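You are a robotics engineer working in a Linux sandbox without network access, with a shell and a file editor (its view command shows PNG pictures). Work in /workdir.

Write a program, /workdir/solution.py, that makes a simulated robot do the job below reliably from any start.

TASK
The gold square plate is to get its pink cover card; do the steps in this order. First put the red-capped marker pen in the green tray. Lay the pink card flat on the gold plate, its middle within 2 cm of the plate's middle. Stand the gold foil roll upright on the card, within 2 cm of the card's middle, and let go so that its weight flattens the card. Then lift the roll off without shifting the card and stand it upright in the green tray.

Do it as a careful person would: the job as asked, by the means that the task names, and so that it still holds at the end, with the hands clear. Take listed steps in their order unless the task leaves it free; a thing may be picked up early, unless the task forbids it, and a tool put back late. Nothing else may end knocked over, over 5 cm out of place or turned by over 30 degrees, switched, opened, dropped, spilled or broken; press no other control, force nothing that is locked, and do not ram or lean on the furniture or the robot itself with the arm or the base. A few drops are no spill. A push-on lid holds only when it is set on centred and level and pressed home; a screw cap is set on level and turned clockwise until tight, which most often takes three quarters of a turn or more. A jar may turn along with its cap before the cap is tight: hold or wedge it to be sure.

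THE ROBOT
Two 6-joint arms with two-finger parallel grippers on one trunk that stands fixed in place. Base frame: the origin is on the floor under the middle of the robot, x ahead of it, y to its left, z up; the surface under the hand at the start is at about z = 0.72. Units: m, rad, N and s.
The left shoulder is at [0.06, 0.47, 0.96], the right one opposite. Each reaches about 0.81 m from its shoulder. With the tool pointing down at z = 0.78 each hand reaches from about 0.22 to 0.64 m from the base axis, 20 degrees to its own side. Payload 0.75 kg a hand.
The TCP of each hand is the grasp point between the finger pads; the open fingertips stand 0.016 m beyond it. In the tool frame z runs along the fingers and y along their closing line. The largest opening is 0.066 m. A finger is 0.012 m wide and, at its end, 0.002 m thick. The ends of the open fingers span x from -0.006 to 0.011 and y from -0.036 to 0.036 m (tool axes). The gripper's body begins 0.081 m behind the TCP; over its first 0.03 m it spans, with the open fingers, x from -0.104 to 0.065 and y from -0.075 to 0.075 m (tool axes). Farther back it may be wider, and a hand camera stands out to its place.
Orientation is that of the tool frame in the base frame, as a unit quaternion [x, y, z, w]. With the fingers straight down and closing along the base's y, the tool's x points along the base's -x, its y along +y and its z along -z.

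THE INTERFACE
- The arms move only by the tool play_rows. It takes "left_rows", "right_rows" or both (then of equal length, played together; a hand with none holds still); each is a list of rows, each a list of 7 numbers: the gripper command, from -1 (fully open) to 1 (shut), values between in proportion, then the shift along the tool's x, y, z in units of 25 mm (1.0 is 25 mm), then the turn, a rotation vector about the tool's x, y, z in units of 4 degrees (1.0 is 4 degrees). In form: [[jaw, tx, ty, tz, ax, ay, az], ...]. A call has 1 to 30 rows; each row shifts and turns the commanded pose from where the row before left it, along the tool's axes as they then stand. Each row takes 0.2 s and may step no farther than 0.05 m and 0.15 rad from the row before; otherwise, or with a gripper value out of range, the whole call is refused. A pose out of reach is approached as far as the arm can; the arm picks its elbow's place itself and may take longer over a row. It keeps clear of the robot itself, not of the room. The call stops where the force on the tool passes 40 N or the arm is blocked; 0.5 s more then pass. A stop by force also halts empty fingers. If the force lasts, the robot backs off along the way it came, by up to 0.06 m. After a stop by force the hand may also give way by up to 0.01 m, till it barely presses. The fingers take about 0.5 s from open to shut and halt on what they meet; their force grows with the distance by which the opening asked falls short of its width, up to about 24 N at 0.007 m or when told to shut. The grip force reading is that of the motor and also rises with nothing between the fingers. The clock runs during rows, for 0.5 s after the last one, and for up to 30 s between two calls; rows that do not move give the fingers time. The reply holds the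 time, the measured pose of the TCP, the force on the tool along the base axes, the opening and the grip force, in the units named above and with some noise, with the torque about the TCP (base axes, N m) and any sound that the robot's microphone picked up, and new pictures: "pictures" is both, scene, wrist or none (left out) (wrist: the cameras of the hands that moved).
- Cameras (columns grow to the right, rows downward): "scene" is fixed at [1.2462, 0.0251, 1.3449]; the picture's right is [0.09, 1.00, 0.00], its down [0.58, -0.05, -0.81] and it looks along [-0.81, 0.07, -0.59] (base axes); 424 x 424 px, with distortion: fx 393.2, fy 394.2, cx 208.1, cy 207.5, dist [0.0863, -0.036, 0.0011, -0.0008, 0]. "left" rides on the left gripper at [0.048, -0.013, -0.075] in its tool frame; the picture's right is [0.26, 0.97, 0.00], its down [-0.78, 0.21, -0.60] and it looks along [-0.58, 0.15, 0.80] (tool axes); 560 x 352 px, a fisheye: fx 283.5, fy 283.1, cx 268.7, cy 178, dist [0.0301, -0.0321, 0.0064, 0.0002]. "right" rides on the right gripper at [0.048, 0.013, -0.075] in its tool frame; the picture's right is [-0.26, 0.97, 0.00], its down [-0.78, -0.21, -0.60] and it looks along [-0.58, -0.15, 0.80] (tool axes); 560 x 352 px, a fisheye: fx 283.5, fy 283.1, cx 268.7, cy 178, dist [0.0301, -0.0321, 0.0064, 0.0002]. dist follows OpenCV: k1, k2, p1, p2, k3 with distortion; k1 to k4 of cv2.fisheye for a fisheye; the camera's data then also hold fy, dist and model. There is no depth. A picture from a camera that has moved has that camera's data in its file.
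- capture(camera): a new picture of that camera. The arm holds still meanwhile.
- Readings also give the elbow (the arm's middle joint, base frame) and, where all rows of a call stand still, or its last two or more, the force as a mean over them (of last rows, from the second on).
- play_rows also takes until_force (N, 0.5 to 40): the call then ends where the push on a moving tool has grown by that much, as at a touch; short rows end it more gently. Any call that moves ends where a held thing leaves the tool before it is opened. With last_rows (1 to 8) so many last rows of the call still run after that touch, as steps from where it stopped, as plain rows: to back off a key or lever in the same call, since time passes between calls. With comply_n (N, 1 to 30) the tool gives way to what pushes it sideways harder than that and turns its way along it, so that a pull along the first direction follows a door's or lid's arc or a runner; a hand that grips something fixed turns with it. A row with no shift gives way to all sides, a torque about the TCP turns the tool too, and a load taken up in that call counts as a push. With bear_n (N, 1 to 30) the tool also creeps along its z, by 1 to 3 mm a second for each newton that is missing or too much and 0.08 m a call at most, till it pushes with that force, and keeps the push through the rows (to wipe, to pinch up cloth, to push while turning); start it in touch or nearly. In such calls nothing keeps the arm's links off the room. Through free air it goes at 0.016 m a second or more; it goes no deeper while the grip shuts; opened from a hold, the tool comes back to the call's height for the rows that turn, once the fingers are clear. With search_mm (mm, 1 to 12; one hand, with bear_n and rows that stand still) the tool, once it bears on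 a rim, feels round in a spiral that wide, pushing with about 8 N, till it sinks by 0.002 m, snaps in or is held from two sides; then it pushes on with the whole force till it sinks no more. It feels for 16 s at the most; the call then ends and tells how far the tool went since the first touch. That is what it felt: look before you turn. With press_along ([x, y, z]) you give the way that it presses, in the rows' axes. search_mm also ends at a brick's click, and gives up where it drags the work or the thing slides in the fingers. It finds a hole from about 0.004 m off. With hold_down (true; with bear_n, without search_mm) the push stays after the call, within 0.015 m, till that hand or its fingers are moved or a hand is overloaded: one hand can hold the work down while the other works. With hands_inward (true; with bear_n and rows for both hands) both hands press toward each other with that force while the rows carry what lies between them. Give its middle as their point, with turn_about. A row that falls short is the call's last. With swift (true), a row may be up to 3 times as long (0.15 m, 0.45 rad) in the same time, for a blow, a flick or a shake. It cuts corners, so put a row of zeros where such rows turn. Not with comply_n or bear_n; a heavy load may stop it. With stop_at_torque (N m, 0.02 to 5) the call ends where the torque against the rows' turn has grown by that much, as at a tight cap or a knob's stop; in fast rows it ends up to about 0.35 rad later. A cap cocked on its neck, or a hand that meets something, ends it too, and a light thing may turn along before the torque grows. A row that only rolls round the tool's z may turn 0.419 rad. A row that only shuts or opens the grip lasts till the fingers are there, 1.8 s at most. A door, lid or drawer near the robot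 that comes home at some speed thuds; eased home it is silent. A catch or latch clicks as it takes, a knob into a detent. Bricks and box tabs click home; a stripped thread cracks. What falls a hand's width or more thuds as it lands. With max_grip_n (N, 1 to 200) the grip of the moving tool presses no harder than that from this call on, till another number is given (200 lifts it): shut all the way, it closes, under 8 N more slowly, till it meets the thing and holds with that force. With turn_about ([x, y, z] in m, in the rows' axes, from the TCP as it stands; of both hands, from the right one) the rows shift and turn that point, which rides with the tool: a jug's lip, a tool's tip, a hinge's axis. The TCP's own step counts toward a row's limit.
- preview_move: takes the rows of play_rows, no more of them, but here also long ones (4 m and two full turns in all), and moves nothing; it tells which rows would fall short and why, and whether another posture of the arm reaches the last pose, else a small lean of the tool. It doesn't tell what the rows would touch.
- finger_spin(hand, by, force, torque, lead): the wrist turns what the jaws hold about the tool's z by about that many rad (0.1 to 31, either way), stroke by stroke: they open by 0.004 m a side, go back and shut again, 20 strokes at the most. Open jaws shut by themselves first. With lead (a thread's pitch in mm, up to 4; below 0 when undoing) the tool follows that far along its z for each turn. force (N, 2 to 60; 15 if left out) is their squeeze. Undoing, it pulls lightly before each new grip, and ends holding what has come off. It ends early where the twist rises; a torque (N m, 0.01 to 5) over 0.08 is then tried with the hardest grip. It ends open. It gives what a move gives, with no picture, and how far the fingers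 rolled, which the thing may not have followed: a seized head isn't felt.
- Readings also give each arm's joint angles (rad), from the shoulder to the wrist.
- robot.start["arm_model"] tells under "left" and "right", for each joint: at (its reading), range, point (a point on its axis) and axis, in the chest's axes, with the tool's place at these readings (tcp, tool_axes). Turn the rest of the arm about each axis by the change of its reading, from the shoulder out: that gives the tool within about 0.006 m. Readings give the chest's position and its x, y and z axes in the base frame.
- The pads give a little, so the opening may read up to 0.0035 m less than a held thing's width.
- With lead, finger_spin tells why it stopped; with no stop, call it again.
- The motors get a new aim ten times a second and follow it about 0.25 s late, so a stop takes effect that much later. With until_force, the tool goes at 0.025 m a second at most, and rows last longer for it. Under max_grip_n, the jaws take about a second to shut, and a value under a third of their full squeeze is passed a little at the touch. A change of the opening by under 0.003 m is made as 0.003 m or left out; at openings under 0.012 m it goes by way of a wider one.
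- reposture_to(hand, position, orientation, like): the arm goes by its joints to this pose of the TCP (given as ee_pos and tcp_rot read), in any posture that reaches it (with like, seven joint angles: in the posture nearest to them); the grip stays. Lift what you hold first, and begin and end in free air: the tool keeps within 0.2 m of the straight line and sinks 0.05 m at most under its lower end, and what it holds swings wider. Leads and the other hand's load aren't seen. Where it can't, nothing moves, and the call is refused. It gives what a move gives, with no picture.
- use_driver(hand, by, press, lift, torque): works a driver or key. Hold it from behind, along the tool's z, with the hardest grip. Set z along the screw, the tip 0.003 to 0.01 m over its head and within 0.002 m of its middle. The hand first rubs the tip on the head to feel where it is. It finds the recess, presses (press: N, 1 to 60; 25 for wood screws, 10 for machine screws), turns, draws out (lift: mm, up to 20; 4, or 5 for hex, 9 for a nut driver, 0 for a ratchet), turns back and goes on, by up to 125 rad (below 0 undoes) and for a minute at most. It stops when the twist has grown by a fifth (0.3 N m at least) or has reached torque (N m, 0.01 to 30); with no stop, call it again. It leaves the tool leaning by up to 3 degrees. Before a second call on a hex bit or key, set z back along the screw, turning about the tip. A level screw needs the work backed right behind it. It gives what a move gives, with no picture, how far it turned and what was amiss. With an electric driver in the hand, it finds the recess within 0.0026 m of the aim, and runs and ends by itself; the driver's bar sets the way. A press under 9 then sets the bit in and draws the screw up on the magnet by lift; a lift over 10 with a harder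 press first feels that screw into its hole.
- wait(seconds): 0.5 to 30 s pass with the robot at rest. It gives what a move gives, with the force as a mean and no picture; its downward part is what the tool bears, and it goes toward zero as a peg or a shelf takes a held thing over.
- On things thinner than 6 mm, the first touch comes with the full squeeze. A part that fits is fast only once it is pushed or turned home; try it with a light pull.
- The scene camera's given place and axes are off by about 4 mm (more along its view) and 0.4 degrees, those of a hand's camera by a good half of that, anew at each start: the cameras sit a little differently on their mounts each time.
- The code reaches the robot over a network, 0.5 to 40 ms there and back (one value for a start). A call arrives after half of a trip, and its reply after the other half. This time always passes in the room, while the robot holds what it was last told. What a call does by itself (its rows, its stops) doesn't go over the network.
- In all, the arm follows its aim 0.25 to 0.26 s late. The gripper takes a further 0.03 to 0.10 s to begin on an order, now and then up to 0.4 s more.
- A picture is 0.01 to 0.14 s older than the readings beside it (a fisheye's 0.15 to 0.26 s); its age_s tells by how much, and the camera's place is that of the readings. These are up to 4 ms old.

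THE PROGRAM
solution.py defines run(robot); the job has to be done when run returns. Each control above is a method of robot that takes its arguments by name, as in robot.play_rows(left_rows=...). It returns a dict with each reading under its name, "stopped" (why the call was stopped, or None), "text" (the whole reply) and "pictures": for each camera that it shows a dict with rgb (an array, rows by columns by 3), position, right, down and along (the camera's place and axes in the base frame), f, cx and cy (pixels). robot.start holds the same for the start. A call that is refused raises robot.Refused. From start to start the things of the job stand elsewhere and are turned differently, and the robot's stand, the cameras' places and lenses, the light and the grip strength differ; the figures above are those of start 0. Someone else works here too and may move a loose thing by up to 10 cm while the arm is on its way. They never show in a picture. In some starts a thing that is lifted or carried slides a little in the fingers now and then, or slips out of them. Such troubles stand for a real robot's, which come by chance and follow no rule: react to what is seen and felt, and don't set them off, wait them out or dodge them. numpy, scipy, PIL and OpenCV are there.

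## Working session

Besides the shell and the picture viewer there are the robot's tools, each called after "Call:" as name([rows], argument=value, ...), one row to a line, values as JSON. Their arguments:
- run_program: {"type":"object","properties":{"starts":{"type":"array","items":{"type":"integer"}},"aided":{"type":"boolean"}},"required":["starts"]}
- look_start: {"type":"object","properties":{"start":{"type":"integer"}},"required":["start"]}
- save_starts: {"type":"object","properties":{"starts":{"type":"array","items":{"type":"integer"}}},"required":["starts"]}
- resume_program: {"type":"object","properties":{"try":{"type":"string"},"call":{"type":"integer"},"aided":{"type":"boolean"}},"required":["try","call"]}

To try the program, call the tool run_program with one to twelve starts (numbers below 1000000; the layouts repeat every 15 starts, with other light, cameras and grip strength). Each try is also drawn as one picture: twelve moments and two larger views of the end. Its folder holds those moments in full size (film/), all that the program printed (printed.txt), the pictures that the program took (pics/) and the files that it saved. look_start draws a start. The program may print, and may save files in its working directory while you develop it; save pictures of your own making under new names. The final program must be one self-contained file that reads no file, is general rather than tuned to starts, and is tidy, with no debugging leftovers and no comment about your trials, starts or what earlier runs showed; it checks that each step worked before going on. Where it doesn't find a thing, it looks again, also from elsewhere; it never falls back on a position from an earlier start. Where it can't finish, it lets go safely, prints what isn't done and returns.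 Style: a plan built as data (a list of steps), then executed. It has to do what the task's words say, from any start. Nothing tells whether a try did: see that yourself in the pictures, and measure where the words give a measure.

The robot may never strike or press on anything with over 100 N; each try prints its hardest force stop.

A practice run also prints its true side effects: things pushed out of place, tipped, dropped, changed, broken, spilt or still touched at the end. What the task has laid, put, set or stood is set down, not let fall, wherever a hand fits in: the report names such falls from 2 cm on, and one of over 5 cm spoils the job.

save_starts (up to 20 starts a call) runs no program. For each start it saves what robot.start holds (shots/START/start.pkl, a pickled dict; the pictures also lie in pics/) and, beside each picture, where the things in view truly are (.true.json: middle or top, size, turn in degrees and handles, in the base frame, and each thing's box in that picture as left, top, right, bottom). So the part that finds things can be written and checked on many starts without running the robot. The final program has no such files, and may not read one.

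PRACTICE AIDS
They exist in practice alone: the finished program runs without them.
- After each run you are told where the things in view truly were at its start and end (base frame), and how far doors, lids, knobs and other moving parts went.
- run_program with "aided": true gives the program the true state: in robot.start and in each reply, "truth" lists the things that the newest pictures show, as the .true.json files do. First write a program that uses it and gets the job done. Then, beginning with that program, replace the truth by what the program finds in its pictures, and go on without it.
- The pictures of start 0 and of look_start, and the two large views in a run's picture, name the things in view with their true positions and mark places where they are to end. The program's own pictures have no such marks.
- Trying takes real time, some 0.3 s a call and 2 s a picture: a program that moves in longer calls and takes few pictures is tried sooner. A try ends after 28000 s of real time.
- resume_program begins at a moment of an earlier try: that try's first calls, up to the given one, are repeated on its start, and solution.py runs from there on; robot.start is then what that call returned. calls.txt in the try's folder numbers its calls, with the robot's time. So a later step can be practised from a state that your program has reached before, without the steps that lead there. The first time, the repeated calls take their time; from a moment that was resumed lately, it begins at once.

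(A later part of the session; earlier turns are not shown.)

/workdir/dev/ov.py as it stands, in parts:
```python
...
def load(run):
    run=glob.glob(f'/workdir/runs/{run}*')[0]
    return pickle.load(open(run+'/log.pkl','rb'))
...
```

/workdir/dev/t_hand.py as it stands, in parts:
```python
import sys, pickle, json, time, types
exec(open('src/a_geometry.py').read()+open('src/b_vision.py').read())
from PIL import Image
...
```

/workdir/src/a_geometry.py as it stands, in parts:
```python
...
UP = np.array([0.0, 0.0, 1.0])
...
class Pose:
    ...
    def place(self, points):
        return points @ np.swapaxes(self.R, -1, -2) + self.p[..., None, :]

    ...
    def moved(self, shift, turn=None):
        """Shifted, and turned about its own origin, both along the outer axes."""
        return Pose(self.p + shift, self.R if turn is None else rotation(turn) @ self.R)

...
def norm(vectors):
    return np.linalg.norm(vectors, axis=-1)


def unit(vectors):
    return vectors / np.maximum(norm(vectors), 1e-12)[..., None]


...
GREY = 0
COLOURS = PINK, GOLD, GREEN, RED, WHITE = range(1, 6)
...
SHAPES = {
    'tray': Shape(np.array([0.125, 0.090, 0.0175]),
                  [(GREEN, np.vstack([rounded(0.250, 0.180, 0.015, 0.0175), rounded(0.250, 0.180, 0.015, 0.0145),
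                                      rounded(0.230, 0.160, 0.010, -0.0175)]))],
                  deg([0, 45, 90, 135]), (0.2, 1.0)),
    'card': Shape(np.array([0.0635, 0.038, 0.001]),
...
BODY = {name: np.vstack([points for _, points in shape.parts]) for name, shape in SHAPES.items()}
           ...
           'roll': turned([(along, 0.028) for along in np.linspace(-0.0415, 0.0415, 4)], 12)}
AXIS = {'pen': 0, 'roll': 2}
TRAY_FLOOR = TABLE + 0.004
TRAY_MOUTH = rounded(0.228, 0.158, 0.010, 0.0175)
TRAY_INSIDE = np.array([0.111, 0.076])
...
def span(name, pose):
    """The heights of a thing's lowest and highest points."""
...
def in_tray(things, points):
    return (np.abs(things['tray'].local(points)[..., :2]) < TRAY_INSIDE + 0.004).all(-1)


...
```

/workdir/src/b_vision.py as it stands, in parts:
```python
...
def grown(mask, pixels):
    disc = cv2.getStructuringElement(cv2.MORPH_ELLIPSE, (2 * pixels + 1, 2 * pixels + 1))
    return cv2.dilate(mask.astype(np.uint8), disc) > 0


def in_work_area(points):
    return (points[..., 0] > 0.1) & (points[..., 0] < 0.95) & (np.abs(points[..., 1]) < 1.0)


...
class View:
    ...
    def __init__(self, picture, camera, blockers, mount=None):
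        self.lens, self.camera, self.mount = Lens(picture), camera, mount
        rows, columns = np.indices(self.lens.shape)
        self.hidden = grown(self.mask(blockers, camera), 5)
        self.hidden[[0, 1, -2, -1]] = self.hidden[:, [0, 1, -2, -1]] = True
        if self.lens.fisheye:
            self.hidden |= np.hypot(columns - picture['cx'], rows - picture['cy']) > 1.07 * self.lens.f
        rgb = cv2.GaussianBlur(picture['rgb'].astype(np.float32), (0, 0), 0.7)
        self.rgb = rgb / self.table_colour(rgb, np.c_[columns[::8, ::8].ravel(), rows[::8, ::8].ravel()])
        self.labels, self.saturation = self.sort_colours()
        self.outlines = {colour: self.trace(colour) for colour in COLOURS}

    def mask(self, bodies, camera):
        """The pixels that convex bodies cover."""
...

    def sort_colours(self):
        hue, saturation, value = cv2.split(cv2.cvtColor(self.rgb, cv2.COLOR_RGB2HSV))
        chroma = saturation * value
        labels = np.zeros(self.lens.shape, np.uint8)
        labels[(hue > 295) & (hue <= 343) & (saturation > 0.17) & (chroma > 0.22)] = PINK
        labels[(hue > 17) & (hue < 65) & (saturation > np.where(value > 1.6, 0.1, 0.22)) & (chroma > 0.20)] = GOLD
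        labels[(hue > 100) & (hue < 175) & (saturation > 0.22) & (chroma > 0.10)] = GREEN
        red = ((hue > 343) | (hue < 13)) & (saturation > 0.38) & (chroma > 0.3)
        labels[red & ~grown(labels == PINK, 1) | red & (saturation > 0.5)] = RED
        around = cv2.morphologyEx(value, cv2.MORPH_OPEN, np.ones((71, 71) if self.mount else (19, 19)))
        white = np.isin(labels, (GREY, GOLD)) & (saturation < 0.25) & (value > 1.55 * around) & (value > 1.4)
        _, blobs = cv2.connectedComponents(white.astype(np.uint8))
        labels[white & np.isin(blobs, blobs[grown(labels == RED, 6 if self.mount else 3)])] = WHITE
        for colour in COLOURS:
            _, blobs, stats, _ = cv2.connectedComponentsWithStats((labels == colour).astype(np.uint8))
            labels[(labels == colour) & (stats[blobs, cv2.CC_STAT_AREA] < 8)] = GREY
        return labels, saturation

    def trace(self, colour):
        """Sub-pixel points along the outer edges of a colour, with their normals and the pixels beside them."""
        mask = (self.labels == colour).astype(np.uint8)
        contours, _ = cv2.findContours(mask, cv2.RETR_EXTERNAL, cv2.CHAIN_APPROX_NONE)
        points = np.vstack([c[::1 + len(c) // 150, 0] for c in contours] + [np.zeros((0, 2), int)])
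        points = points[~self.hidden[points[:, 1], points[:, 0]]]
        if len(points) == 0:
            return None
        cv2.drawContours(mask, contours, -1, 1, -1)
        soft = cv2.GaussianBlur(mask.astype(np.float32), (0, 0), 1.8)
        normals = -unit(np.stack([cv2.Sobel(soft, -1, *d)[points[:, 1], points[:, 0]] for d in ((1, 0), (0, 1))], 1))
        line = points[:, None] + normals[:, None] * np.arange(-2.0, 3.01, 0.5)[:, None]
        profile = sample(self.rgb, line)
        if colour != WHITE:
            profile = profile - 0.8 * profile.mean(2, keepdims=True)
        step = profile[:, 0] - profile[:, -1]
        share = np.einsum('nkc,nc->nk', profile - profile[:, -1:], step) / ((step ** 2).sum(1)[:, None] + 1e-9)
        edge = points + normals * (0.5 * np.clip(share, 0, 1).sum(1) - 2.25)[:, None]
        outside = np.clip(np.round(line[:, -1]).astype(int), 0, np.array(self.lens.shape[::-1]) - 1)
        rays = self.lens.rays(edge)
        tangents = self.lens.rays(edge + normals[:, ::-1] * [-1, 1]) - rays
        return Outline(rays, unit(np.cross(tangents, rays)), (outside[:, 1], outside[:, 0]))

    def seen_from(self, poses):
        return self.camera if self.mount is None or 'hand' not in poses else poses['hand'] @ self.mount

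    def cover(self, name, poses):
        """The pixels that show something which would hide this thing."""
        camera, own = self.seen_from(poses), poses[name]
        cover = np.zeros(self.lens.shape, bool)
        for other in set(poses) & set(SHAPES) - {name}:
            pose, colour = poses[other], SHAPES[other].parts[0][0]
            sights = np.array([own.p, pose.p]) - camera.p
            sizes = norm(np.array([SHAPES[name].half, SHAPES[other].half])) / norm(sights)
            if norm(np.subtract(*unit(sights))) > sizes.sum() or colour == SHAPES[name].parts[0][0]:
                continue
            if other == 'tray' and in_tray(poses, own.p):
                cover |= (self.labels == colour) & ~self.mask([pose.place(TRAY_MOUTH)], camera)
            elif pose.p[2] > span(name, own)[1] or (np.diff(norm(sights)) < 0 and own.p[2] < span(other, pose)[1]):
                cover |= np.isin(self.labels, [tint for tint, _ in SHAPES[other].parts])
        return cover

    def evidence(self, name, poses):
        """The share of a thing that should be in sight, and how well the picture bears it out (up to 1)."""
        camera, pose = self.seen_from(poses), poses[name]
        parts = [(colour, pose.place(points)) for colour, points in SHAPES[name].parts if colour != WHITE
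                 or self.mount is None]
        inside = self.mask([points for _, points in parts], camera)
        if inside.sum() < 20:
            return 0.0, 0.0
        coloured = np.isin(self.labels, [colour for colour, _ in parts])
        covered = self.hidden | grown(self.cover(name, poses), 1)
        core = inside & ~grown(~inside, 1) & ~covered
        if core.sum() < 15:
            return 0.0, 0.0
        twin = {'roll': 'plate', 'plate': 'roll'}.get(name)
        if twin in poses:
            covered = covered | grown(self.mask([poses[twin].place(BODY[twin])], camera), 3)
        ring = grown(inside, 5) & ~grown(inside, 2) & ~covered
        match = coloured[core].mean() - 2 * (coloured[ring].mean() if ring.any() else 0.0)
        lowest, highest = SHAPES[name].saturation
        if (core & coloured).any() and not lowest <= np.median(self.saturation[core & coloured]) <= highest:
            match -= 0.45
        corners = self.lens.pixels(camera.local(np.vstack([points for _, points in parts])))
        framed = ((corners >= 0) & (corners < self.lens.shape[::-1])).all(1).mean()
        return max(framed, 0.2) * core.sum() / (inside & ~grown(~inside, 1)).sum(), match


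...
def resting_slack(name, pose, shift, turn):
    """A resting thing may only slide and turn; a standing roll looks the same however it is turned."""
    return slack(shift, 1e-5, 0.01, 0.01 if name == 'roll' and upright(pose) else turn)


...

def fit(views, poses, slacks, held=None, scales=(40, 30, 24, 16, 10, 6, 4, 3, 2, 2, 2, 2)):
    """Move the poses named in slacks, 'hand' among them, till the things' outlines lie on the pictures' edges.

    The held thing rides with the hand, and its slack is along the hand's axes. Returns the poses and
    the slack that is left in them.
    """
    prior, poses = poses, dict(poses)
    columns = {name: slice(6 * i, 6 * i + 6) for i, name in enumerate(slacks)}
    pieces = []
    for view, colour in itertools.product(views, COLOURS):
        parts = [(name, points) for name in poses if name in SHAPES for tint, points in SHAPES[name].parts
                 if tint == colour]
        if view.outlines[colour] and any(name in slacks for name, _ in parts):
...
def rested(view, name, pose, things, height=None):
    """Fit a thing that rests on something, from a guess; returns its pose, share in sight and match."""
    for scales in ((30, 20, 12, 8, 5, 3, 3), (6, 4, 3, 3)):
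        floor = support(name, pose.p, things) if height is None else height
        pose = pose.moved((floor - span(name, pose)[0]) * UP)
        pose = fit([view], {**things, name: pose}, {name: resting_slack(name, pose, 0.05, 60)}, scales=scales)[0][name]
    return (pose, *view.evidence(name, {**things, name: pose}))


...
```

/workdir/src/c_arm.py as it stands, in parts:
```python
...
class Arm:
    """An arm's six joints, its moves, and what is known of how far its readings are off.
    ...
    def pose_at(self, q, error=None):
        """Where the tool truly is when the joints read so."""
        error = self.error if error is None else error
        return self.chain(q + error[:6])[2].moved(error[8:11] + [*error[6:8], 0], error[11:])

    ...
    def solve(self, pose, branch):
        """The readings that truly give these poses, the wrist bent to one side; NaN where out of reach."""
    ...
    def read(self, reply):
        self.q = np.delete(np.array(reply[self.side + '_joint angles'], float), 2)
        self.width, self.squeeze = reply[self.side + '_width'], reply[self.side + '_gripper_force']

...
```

```bash
cd /workdir && python3 - <<'E'
import re
p='src/b_vision.py'; s=open(p).read()
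old=s[s.index("    def sort_colours(self):"):s.index("    def trace(self, colour):")]
new='''    def sort_colours(self):
        hue, saturation, value = cv2.split(cv2.cvtColor(self.rgb, cv2.COLOR_RGB2HSV))
        chroma = saturation * value
        labels = np.zeros(self.lens.shape, np.uint8)
        labels[(hue > 295) & (hue <= 343) & (saturation > 0.17) & (chroma > 0.22)] = PINK
        labels[(hue > 100) & (hue < 175) & (saturation > 0.22) & (chroma > 0.10)] = GREEN
        red = ((hue > 343) | (hue < 13)) & (saturation > 0.38) & (chroma > 0.3)
        labels[red & ~grown(labels == PINK, 1) | red & (saturation > 0.5)] = RED
        # Foil mirrors its surroundings: it turns olive in the tray and orange on the card.
        gold = (hue > 17) & (hue < 65) & (saturation > np.where(value > 1.6, 0.1, 0.22)) & (chroma > 0.20)
        tinted = (hue > 5) & (hue < 108) & (saturation > 0.42) & (chroma > 0.08)
        labels[linked(gold | tinted, gold)] = GOLD
        around = cv2.morphologyEx(value, cv2.MORPH_OPEN, np.ones((71, 71) if self.mount else (19, 19)))
        white = np.isin(labels, (GREY, GOLD)) & (saturation < 0.25) & (value > 1.55 * around) & (value > 1.4)
        labels[linked(white, grown(labels == RED, 6 if self.mount else 3))] = WHITE
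        for colour in COLOURS:
            _, blobs, stats, _ = cv2.connectedComponentsWithStats((labels == colour).astype(np.uint8))
            labels[(labels == colour) & (stats[blobs, cv2.CC_STAT_AREA] < 8)] = GREY
        return labels, saturation

'''
s=s.replace(old,new)
s=s.replace('''def in_work_area(points):''','''def linked(mask, seeds):
    """The blobs of a mask that meet the seeds."""
    _, blobs = cv2.connectedComponents(mask.astype(np.uint8))
    return mask & np.isin(blobs, blobs[seeds])


def in_work_area(points):''')
open(p,'w').write(s)
E
L=1 python3 dev/ov.py 008_start0 104 120 140 147 162 18 && cp pics/ov.png pics/ov_l.png && python3 dev/ov.py 008_start0 104 120 140 147 162 18
```

```text
104 tray:1.00/0.91 card:0.77/0.96 roll:0.72/0.82 plate:0.40/0.46 pen:0.99/0.80 | tray:0.33/0.97 card:0.30/1.00 roll:0.84/0.79 plate:0.53/0.12 pen:0.29/0.86
120 tray:0.98/0.93 card:1.00/0.94 roll:1.00/0.99 plate:0.16/0.78 pen:0.98/0.81 | tray:0.64/0.88 card:0.97/0.99 roll:0.89/0.98 plate:0.21/0.95 pen:0.72/0.55
140 tray:1.00/0.44 card:0.84/-0.06 roll:0.30/0.99 plate:0.19/0.85 pen:0.97/0.74 | tray:0.23/0.95 card:0.44/-0.49 roll:0.82/0.68 plate:0.22/0.52 pen:0.05/-0.28
147 tray:1.00/0.91 card:0.67/0.56 roll:0.60/0.97 plate:0.48/0.47 pen:1.00/0.81 | tray:0.51/0.94 card:0.19/0.54 roll:0.79/0.93 plate:0.23/0.54 pen:0.20/0.95
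162 tray:1.00/0.75 card:0.51/0.37 roll:1.00/0.94 plate:0.72/0.49 pen:0.99/0.81 | tray:0.75/0.82 card:0.04/0.48 roll:0.66/0.91 plate:0.21/-0.17 pen:0.36/0.66
18 tray:1.00/0.97 card:1.00/0.52 roll:0.50/0.93 plate:1.00/1.00 pen:0.52/0.97 | card:1.00/0.00 roll:1.00/0.97 pen:1.00/0.90
104 tray:1.00/0.91 card:0.77/0.96 roll:0.72/0.82 plate:0.40/0.46 pen:0.99/0.80 | tray:0.33/0.97 card:0.30/1.00 roll:0.84/0.79 plate:0.53/0.12 pen:0.29/0.86
120 tray:0.98/0.93 card:1.00/0.94 roll:1.00/0.99 plate:0.16/0.78 pen:0.98/0.81 | tray:0.64/0.88 card:0.97/0.99 roll:0.89/0.98 plate:0.21/0.95 pen:0.72/0.55
140 tray:1.00/0.44 card:0.84/-0.06 roll:0.30/0.99 plate:0.19/0.85 pen:0.97/0.74 | tray:0.23/0.95 card:0.44/-0.49 roll:0.82/0.68 plate:0.22/0.52 pen:0.05/-0.28
147 tray:1.00/0.91 card:0.67/0.56 roll:0.60/0.97 plate:0.48/0.47 pen:1.00/0.81 | tray:0.51/0.94 card:0.19/0.54 roll:0.79/0.93 plate:0.23/0.54 pen:0.20/0.95
162 tray:1.00/0.75 card:0.51/0.37 roll:1.00/0.94 plate:0.72/0.49 pen:0.99/0.81 | tray:0.75/0.82 card:0.04/0.48 roll:0.66/0.91 plate:0.21/-0.17 pen:0.36/0.66
18 tray:1.00/0.97 card:1.00/0.52 roll:0.50/0.93 plate:1.00/1.00 pen:0.52/0.97 | card:1.00/0.00 roll:1.00/0.97 pen:1.00/0.90
```

View /workdir/pics/ov_l.png

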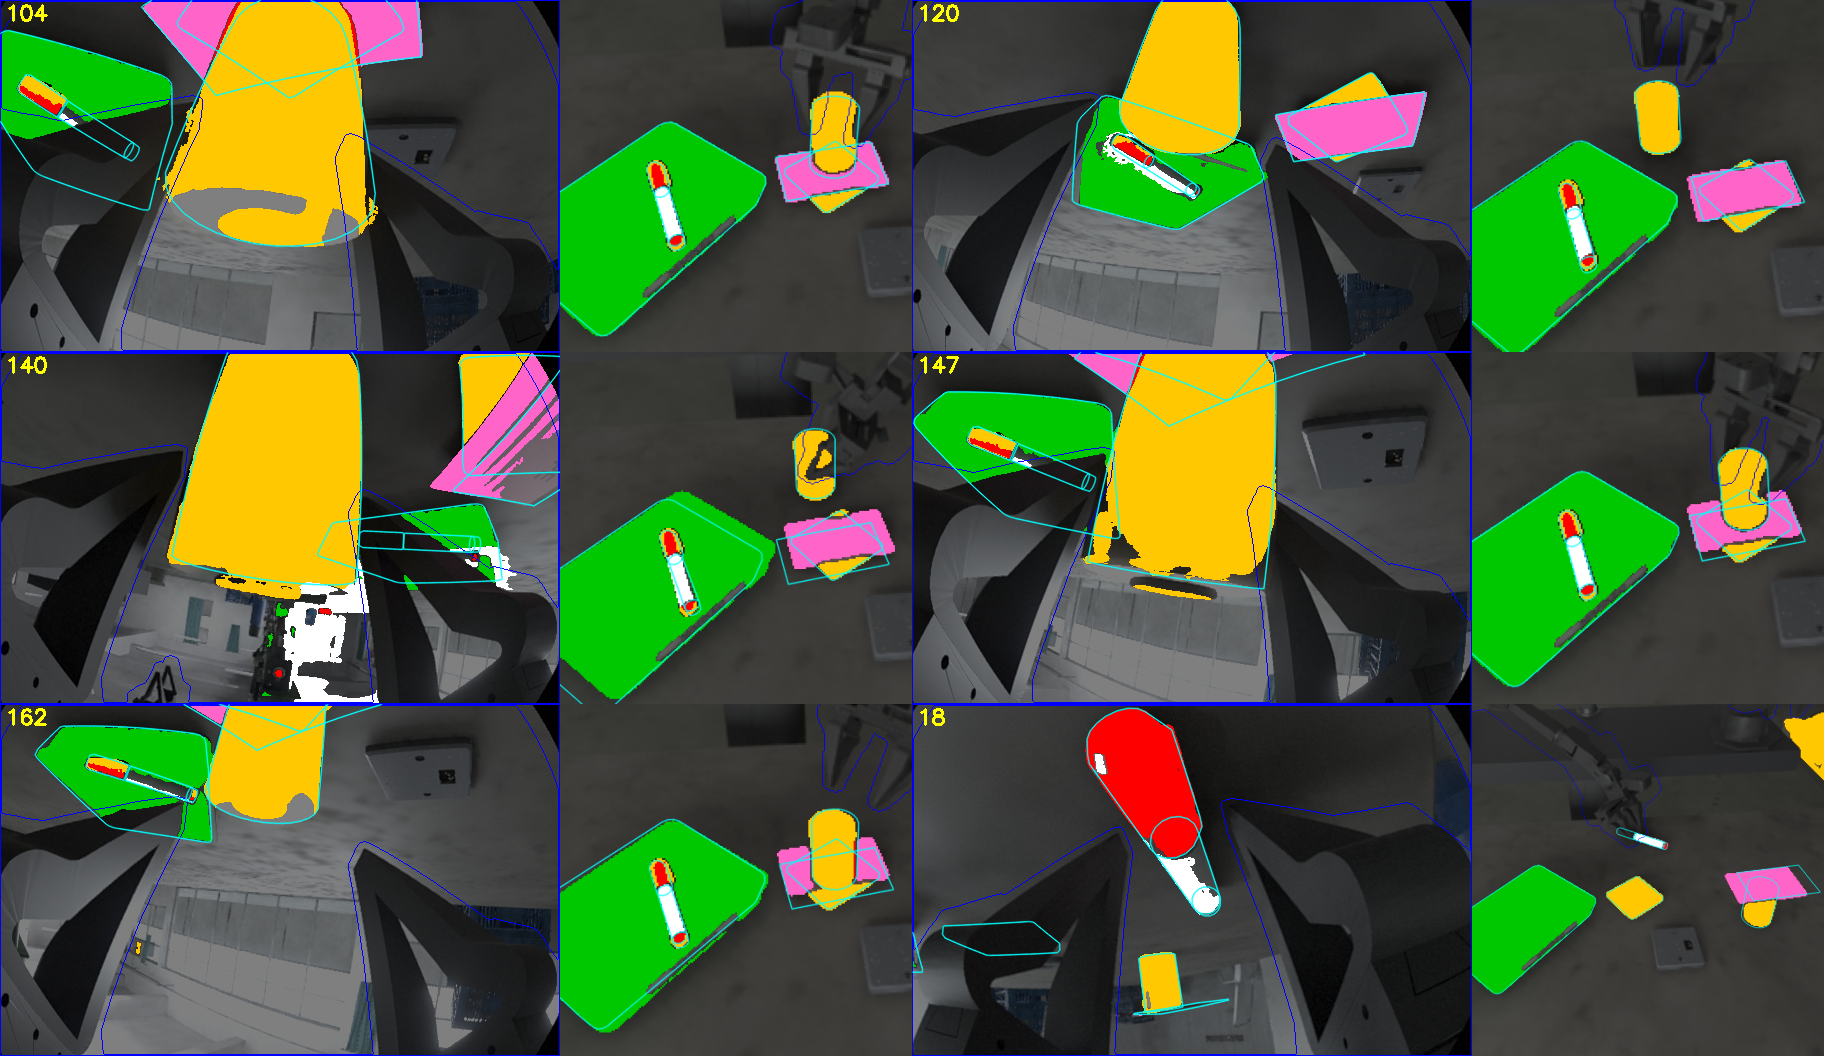

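View /workdir/pics/ov.png

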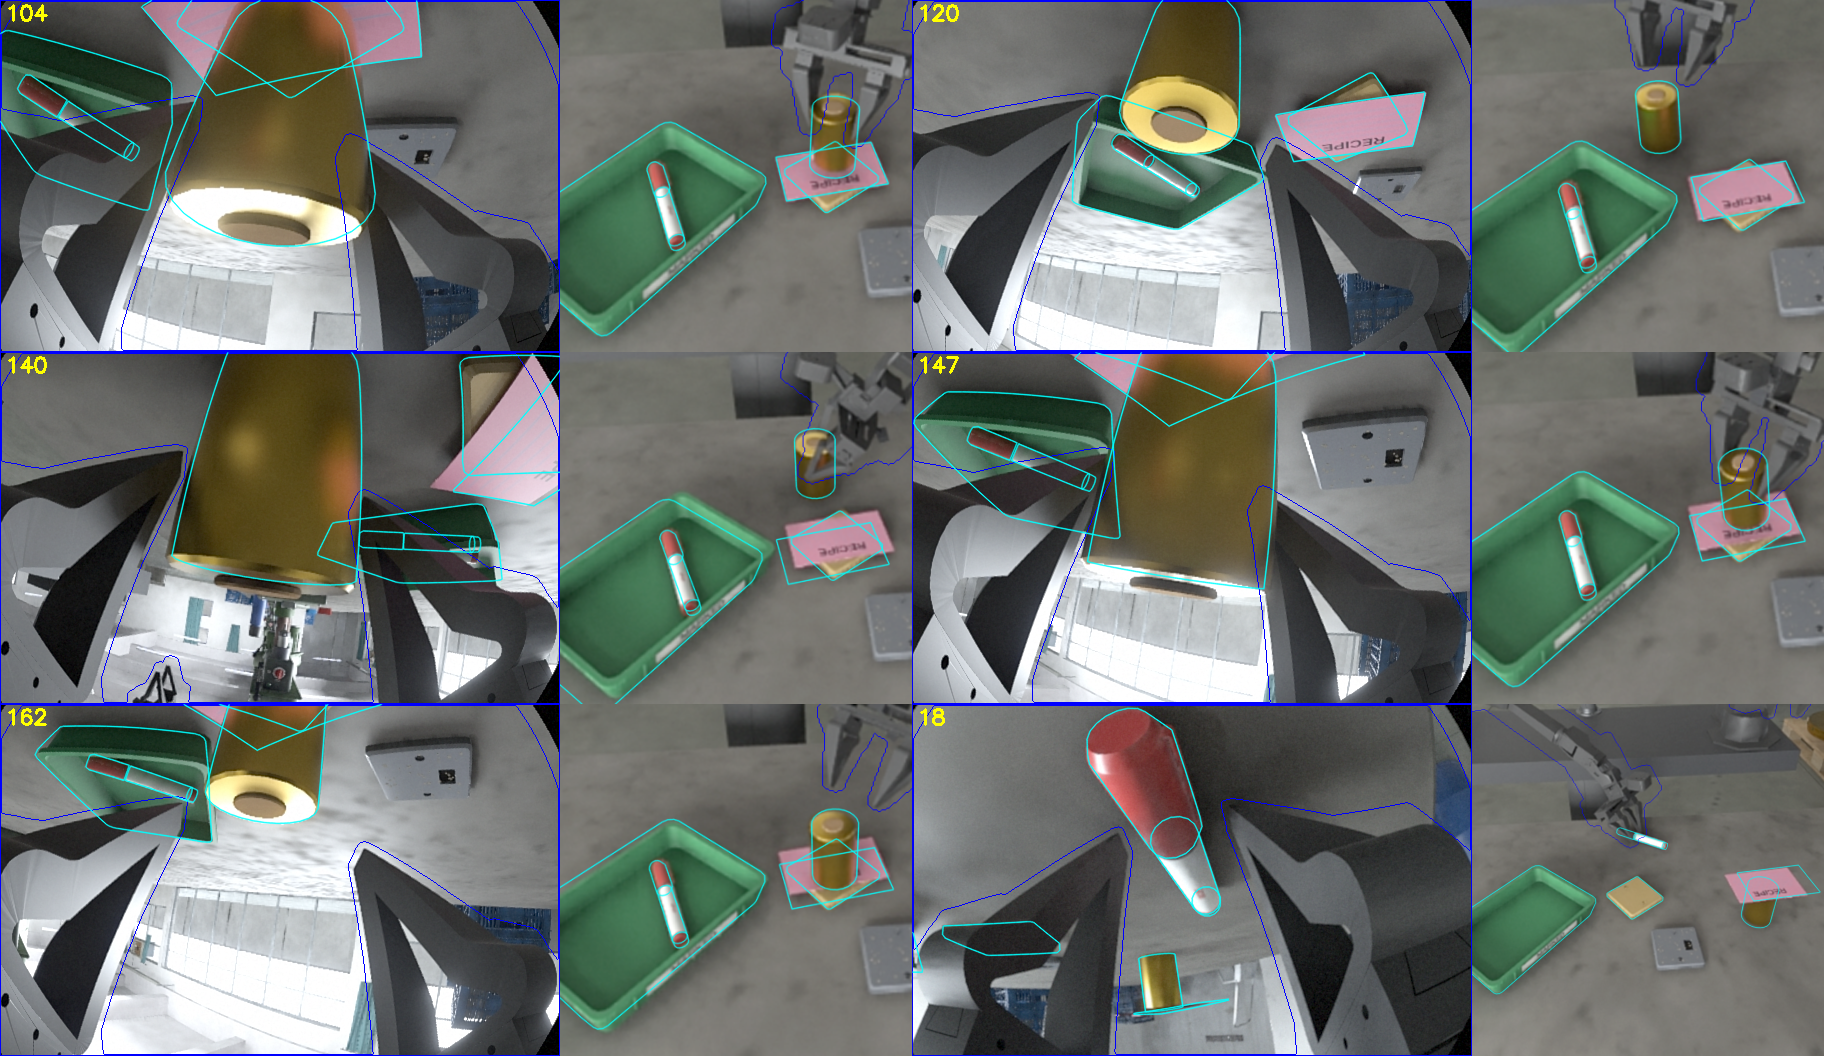

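```bash
cd /workdir && python3 - <<'E'
p='src/b_vision.py'; s=open(p).read()
s=s.replace('''        labels[linked(gold | tinted, gold)] = GOLD
''','''        fringe = grown(labels == RED, 3) & grown(labels == GREEN, 3)
        labels[gold & ~fringe | linked(opened(gold | tinted, 2), opened(gold & ~fringe, 2))] = GOLD
''')
s=s.replace('''def linked(mask, seeds):''','''def opened(mask, pixels):
    """A mask without its thin parts."""
    return grown(~grown(~mask, pixels), pixels)


def linked(mask, seeds):''')
old=s[s.index("    def cover(self, name, poses):"):s.index("    def evidence(self, name, poses):")]
new='''    def cover(self, name, poses):
        """The pixels that show something which would hide this thing, or the glare on the roll's ends."""
        camera, own = self.seen_from(poses), poses[name]
        cover = np.zeros(self.lens.shape, bool)
        if name == 'roll' and self.mount:
            end = min(ROLL_ENDS, key=lambda end: norm(own.place(end).mean(0) - camera.p))
            cover = grown(self.mask([own.place(end)], camera), 12) & self.glare
        for other in set(poses) & set(SHAPES) - {name}:
            pose, tints = poses[other], [tint for tint, _ in SHAPES[other].parts if tint != SHAPES[name].parts[0][0]]
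            sights = np.array([own.p, pose.p]) - camera.p
            sizes = norm(np.array([SHAPES[name].half, SHAPES[other].half])) / norm(sights)
            if norm(np.subtract(*unit(sights))) > sizes.sum():
                continue
            if other == 'tray' and in_tray(poses, own.p):
                cover |= (self.labels == GREEN) & ~self.mask([pose.place(TRAY_MOUTH)], camera)
            elif pose.p[2] > span(name, own)[1] or (np.diff(norm(sights)) < 0 and own.p[2] < span(other, pose)[1]):
                cover |= np.isin(self.labels, tints) | grown(self.mask([pose.place(BODY[other])], camera), 2)
        return cover

'''
s=s.replace(old,new)
s=s.replace('''        self.labels, self.saturation = self.sort_colours()
''','''        self.labels, self.saturation = self.sort_colours()
        self.glare = (self.rgb.max(2) > 1.6) & (self.labels != GOLD)
''')
s=s.replace("def fit(views, poses, slacks, held=None, scales=(40, 30, 24, 16, 10, 6, 4, 3, 2, 2, 2, 2)):","def fit(views, poses, slacks, scales, held=None):")
s=s.replace('''    The held thing rides with the hand, and its slack is along the hand's axes. Returns the poses and
    the slack that is left in them.''','''    Scales tell, round by round, how many pixels off an edge may be. The held thing rides with the hand, and
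    its slack is along the hand's axes. Returns the poses and the slack that is left in them.''')
s=s.replace("{name: resting_slack(name, pose, 0.05, 60)}, scales=scales)[0][name]","{name: resting_slack(name, pose, 0.05, 60)}, scales)[0][name]")
open(p,'w').write(s)
p='src/a_geometry.py'; s=open(p).read()
s=s.replace("AXIS = {'pen': 0, 'roll': 2}\n","AXIS = {'pen': 0, 'roll': 2}\nROLL_ENDS = np.split(BODY['roll'], 2)\n")
open(p,'w').write(s)
E
grep -n "sink\|move left\|jaw" runs/008_start1/printed.txt | cut -c1-170 | sed -n 1,100p
```

```text
9:   11  18.7 jaw 40 -> 39.8/0.1
17:   19  34.7 move left to [391. 140. 803.] err [ 2.7 -0.1  0.7] [ 0.2 -0.7 -0. ] w 40.0/0.2 play [  1. -12.  24.  -8.]
19:   24  38.2 move left to [384. 157. 774.] err [-0.7  0.  -0.6] [-0.1  0.1 -0.2] w 40.0/0.1 play [ 10. -23.  42. -13.]
21:   27  40.3 move left to [375. 179. 736.] err [-0.2  1.3 -0.3] [ 0.  -0.1 -0.1] w 40.0/0.0 play [ 10. -16.  42. -10.]
23:   30  42.3 jaw 0 -> 19.0/29.5
24:   31  43.8 move left to [376. 180. 761.] err [0.4 0.  1.8] [-0.3 -0.1  0.2] w 19.0/29.5 play [  8. -13.  37.  -8.]
30:   42  58.1 move left to [429. -96. 756.] err [-0.5 -0.5 -0.2] [ 0.1 -0.1 -0.2] w 19.0/28.6 play [  5. -12.  37.  -7.]
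31:   43  59.1   sink 750 err [-0.2 -0.9  1.2]
32:   44  60.0   sink 747 err [ 0.2 -0.1  1.5]
33:   45  60.9   sink 744 err [ 0.3  0.1 -0.8]
34:   46  61.9   sink 741 err [ 0.7 -1.   1.8]
35:   47  63.4 jaw 40 -> 40.0/0.1
36:   48  66.3 move left to [402. -73. 795.] err [-0.4  0.2 -3.2] [-0.2  0.1  0.2] w 40.0/0.2 play [ 6. -9. 40. -6.]
43:   61  93.5 move left to [507. 336. 823.] err [-1.6  3.4 -2.5] [-0.1  0.5  0.5] w 66.0/0.1 play [ 4. -1. 41.  2.]
45:   65  96.3 move left to [540. 325. 819.] err [-0.7 -1.   1.1] [-0.1  0.1 -0.4] w 66.0/0.1 play [ 6.  2. 39.  8.]
47:   70 100.1 move left to [583. 308. 815.] err [ 0.6 -0.1  1.2] [-0.1 -0.3 -0. ] w 66.0/0.1 play [ 9. -0. 42.  6.]
49:   74 102.0 move left to [580. 308. 815.] err [-0.6 -1.3  0.3] [ 0.  -0.1 -0. ] w 66.0/0.0 play [ 9. -3. 42.  4.]
50:   75 103.5 jaw 0 -> 1.3/32.9
51:   76 105.0 move left to [579. 308. 839.] err [ 0.1  0.3 -0.3] [0.2 0.  0.1] w 1.3/32.4 play [ 9. -3. 42.  4.]
55:   82 110.4 move left to [456. 280. 800.] err [-0.6  0.3  1.2] [-0.1 -0.2  0.3] w 1.3/33.3 play [ 7. -1. 39.  9.]
56:   83 111.3   sink 794 err [-1.  -0.5  0.2]
57:   84 112.2   sink 791 err [-0.7 -1.   1. ]
58:   85 113.1   sink 788 err [-1.6 -1.   0.5]
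59:   86 114.0   sink 785 err [-0.9 -1.3 -0.6]
60:   88 119.3 move left to [415. 328. 786.] err [ 2.3 -1.1  2.5] [-0.1 -0.4 -0.1] w 66.0/0.0 play [ 5. -4. 34.  7.]
68:  100 142.3 move left to [627. 304. 823.] err [1.  0.6 0.7] [-0.2 -0.4  0.3] w 66.0/0.1 play [ 6. -2. 27. 13.]
70:  103 144.6 move left to [635. 282. 784.] err [-0.5 -0.3 -1.5] [-0.1  0.1  0.1] w 66.0/0.0 play [ 7. -0. 27. 16.]
72:  106 146.4 jaw 0 -> 53.7/33.2
73:  107 147.9 move left to [636. 282. 809.] err [ -5.2   2.5 -19.5] [0.9 2.  0.1] w 53.7/32.8 play [13. -2. 38. 12.]
77:  114 153.8 move left to [486. 235. 809.] err [-0.8 -0.1 -0.5] [ 0.1  0.1 -0.1] w 53.7/32.6 play [19. -0. 52. 13.]
78:  115 154.7   sink 803 err [ 1.  -0.3  3.9]
79:  116 155.6   sink 800 err [ 0.8 -1.1  3.9]
80:  117 156.5   sink 797 err [ 1.  -1.5  4.6]
81:  118 157.4   sink 794 err [-0.6 -1.1  2.6]
82:  119 158.3   sink 791 err [ 1.4 -1.2  3.9]
83:  120 159.2   sink 788 err [ 1.7 -1.6  5.4]
84:  122 163.7 move left to [497. 261. 852.] err [ 0.5 -2.9  4. ] [-0.2 -0.7 -0.2] w 65.8/0.1 play [16.  0. 46. 14.]
92:  135 183.9 move left to [501. 270. 827.] err [-0.6  0.4 -1. ] [0.3 0.3 0.1] w 65.8/0.2 play [ 7.  0. 33. 12.]
94:  138 186.2 move left to [490. 240. 795.] err [ 0.4 -0.   1.2] [ 0.  -0.1 -0.1] w 65.8/0.0 play [ 5. -1. 32. 12.]
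96:  141 188.1 jaw 0 -> 54.0/32.5
97:  142 189.6 move left to [489. 241. 820.] err [ -3.2   1.1 -12.3] [0.4 1.1 0.1] w 54.0/33.0 play [11.  2. 43. 13.]
103:  155 202.9 move left to [489. -73. 801.] err [-0.5 -1.1  0.4] [-0.4  0.3  0.1] w 54.0/32.5 play [23. -1. 67. 13.]
104:  156 203.8   sink 795 err [0.3 0.1 2.6]
105:  157 204.8   sink 792 err [0.1 0.5 4.2]
106:  158 205.7   sink 789 err [ 0.7 -0.1  4.5]
107:  159 206.7   sink 786 err [ 2.  -1.3  8.4]
108:  161 211.1 move left to [476. -33. 840.] err [ 0.3 -2.   9.6] [-0.6 -0.9 -0.3] w 66.0/0.0 play [17.  0. 55. 14.]
```

```bash
cd /workdir && cat > dev/sag.py <<'E'
"""sag.py RUN... : joint lag (q - aim) while the roll is held, against lever arms"""
exec(open('/workdir/dev/ov.py').read().split("if __name__")[0])
for run in sys.argv[1:]:
    D=load(run); L=D['log']; rb=types.SimpleNamespace(start=D['start']); A={s:Arm(rb,s) for s in ('left','right')}
    print(run)
    prev=None
    for i,l in enumerate(L,1):
        for s,a in A.items():
            if s+'_rows' in l['kw']:
                q0=a.q.copy(); p0=a.pose; w0=a.width; a.read(l['reply'])
                if prev==s and 0.048<w0<0.06:
                    qt=a.solve(p0.moved(0.025*UP),a.branch)
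                    J=np.array([(a.pose_at(a.q+1e-4*e).p[2]-a.pose.p[2])/1e-4 for e in np.eye(6)])
                    print(i,s,'want',(qt-q0)*1000,'miss',(a.q-qt)*1000,'lever mm',-J*1000, 'F',l['reply'][s+'_ft_force'])
                prev=s if l['kw'][s+'_rows'][-1][0]>0.999 and w0>0.06 else None
            elif l['kw'].get('hand')==s: a.read(l['reply'])
E
python3 dev/sag.py 007_start1 008_start0 008_start1; grep -i "mass\|weigh" -r shots/0/pics/000_scene.true.json | head; python3 -c "
import json;print(json.load(open('shots/0/pics/000_scene.true.json'))['things'][4])"
```

```text
007_start1
008_start0
99 left want [  0.  -44.4  -1.9  21.   42.7 -27.5] miss [ 0.  26.4  1.9 -1.  -0.7 -0.5] lever mm [ -0.  637.3 358.7  45.6  71.3  -0. ] F [3.8, -1.8, -11.4]
142 left want [  0.  -47.9   3.9 -19.9  32.5  35.7] miss [-0.  30.9  8.1  0.9 -8.5 -4.7] lever mm [ -0.  580.4 301.4 -97.7  -7.2  -0. ] F [16.9, -10.2, -12.3]
008_start1
107 left want [  0.  -44.   -2.4 -19.3  38.5  32.3] miss [ -0.   33.   -4.6 -10.7   6.5   7.7] lever mm [ -0.  603.4 323.7 -80.8  22.3  -0. ] F [11.1, -1.7, -9.9]
142 left want [  0.  -52.7   3.9 -15.4  31.   40.7] miss [-0.  23.7  3.1  1.4 -5.  -3.7] lever mm [  -0.   476.1  222.  -112.7  -76.8   -0. ] F [16.9, -3.6, -12.1]
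{'name': 'foil roll', 'centre': [0.684, 0.324, 0.761], 'size': [0.056, 0.056, 0.083], 'yaw': -85.0, 'tilt': 0, 'foot_top_z': [0.72, 0.803], 'box': [314, 270, 347, 297]}
```

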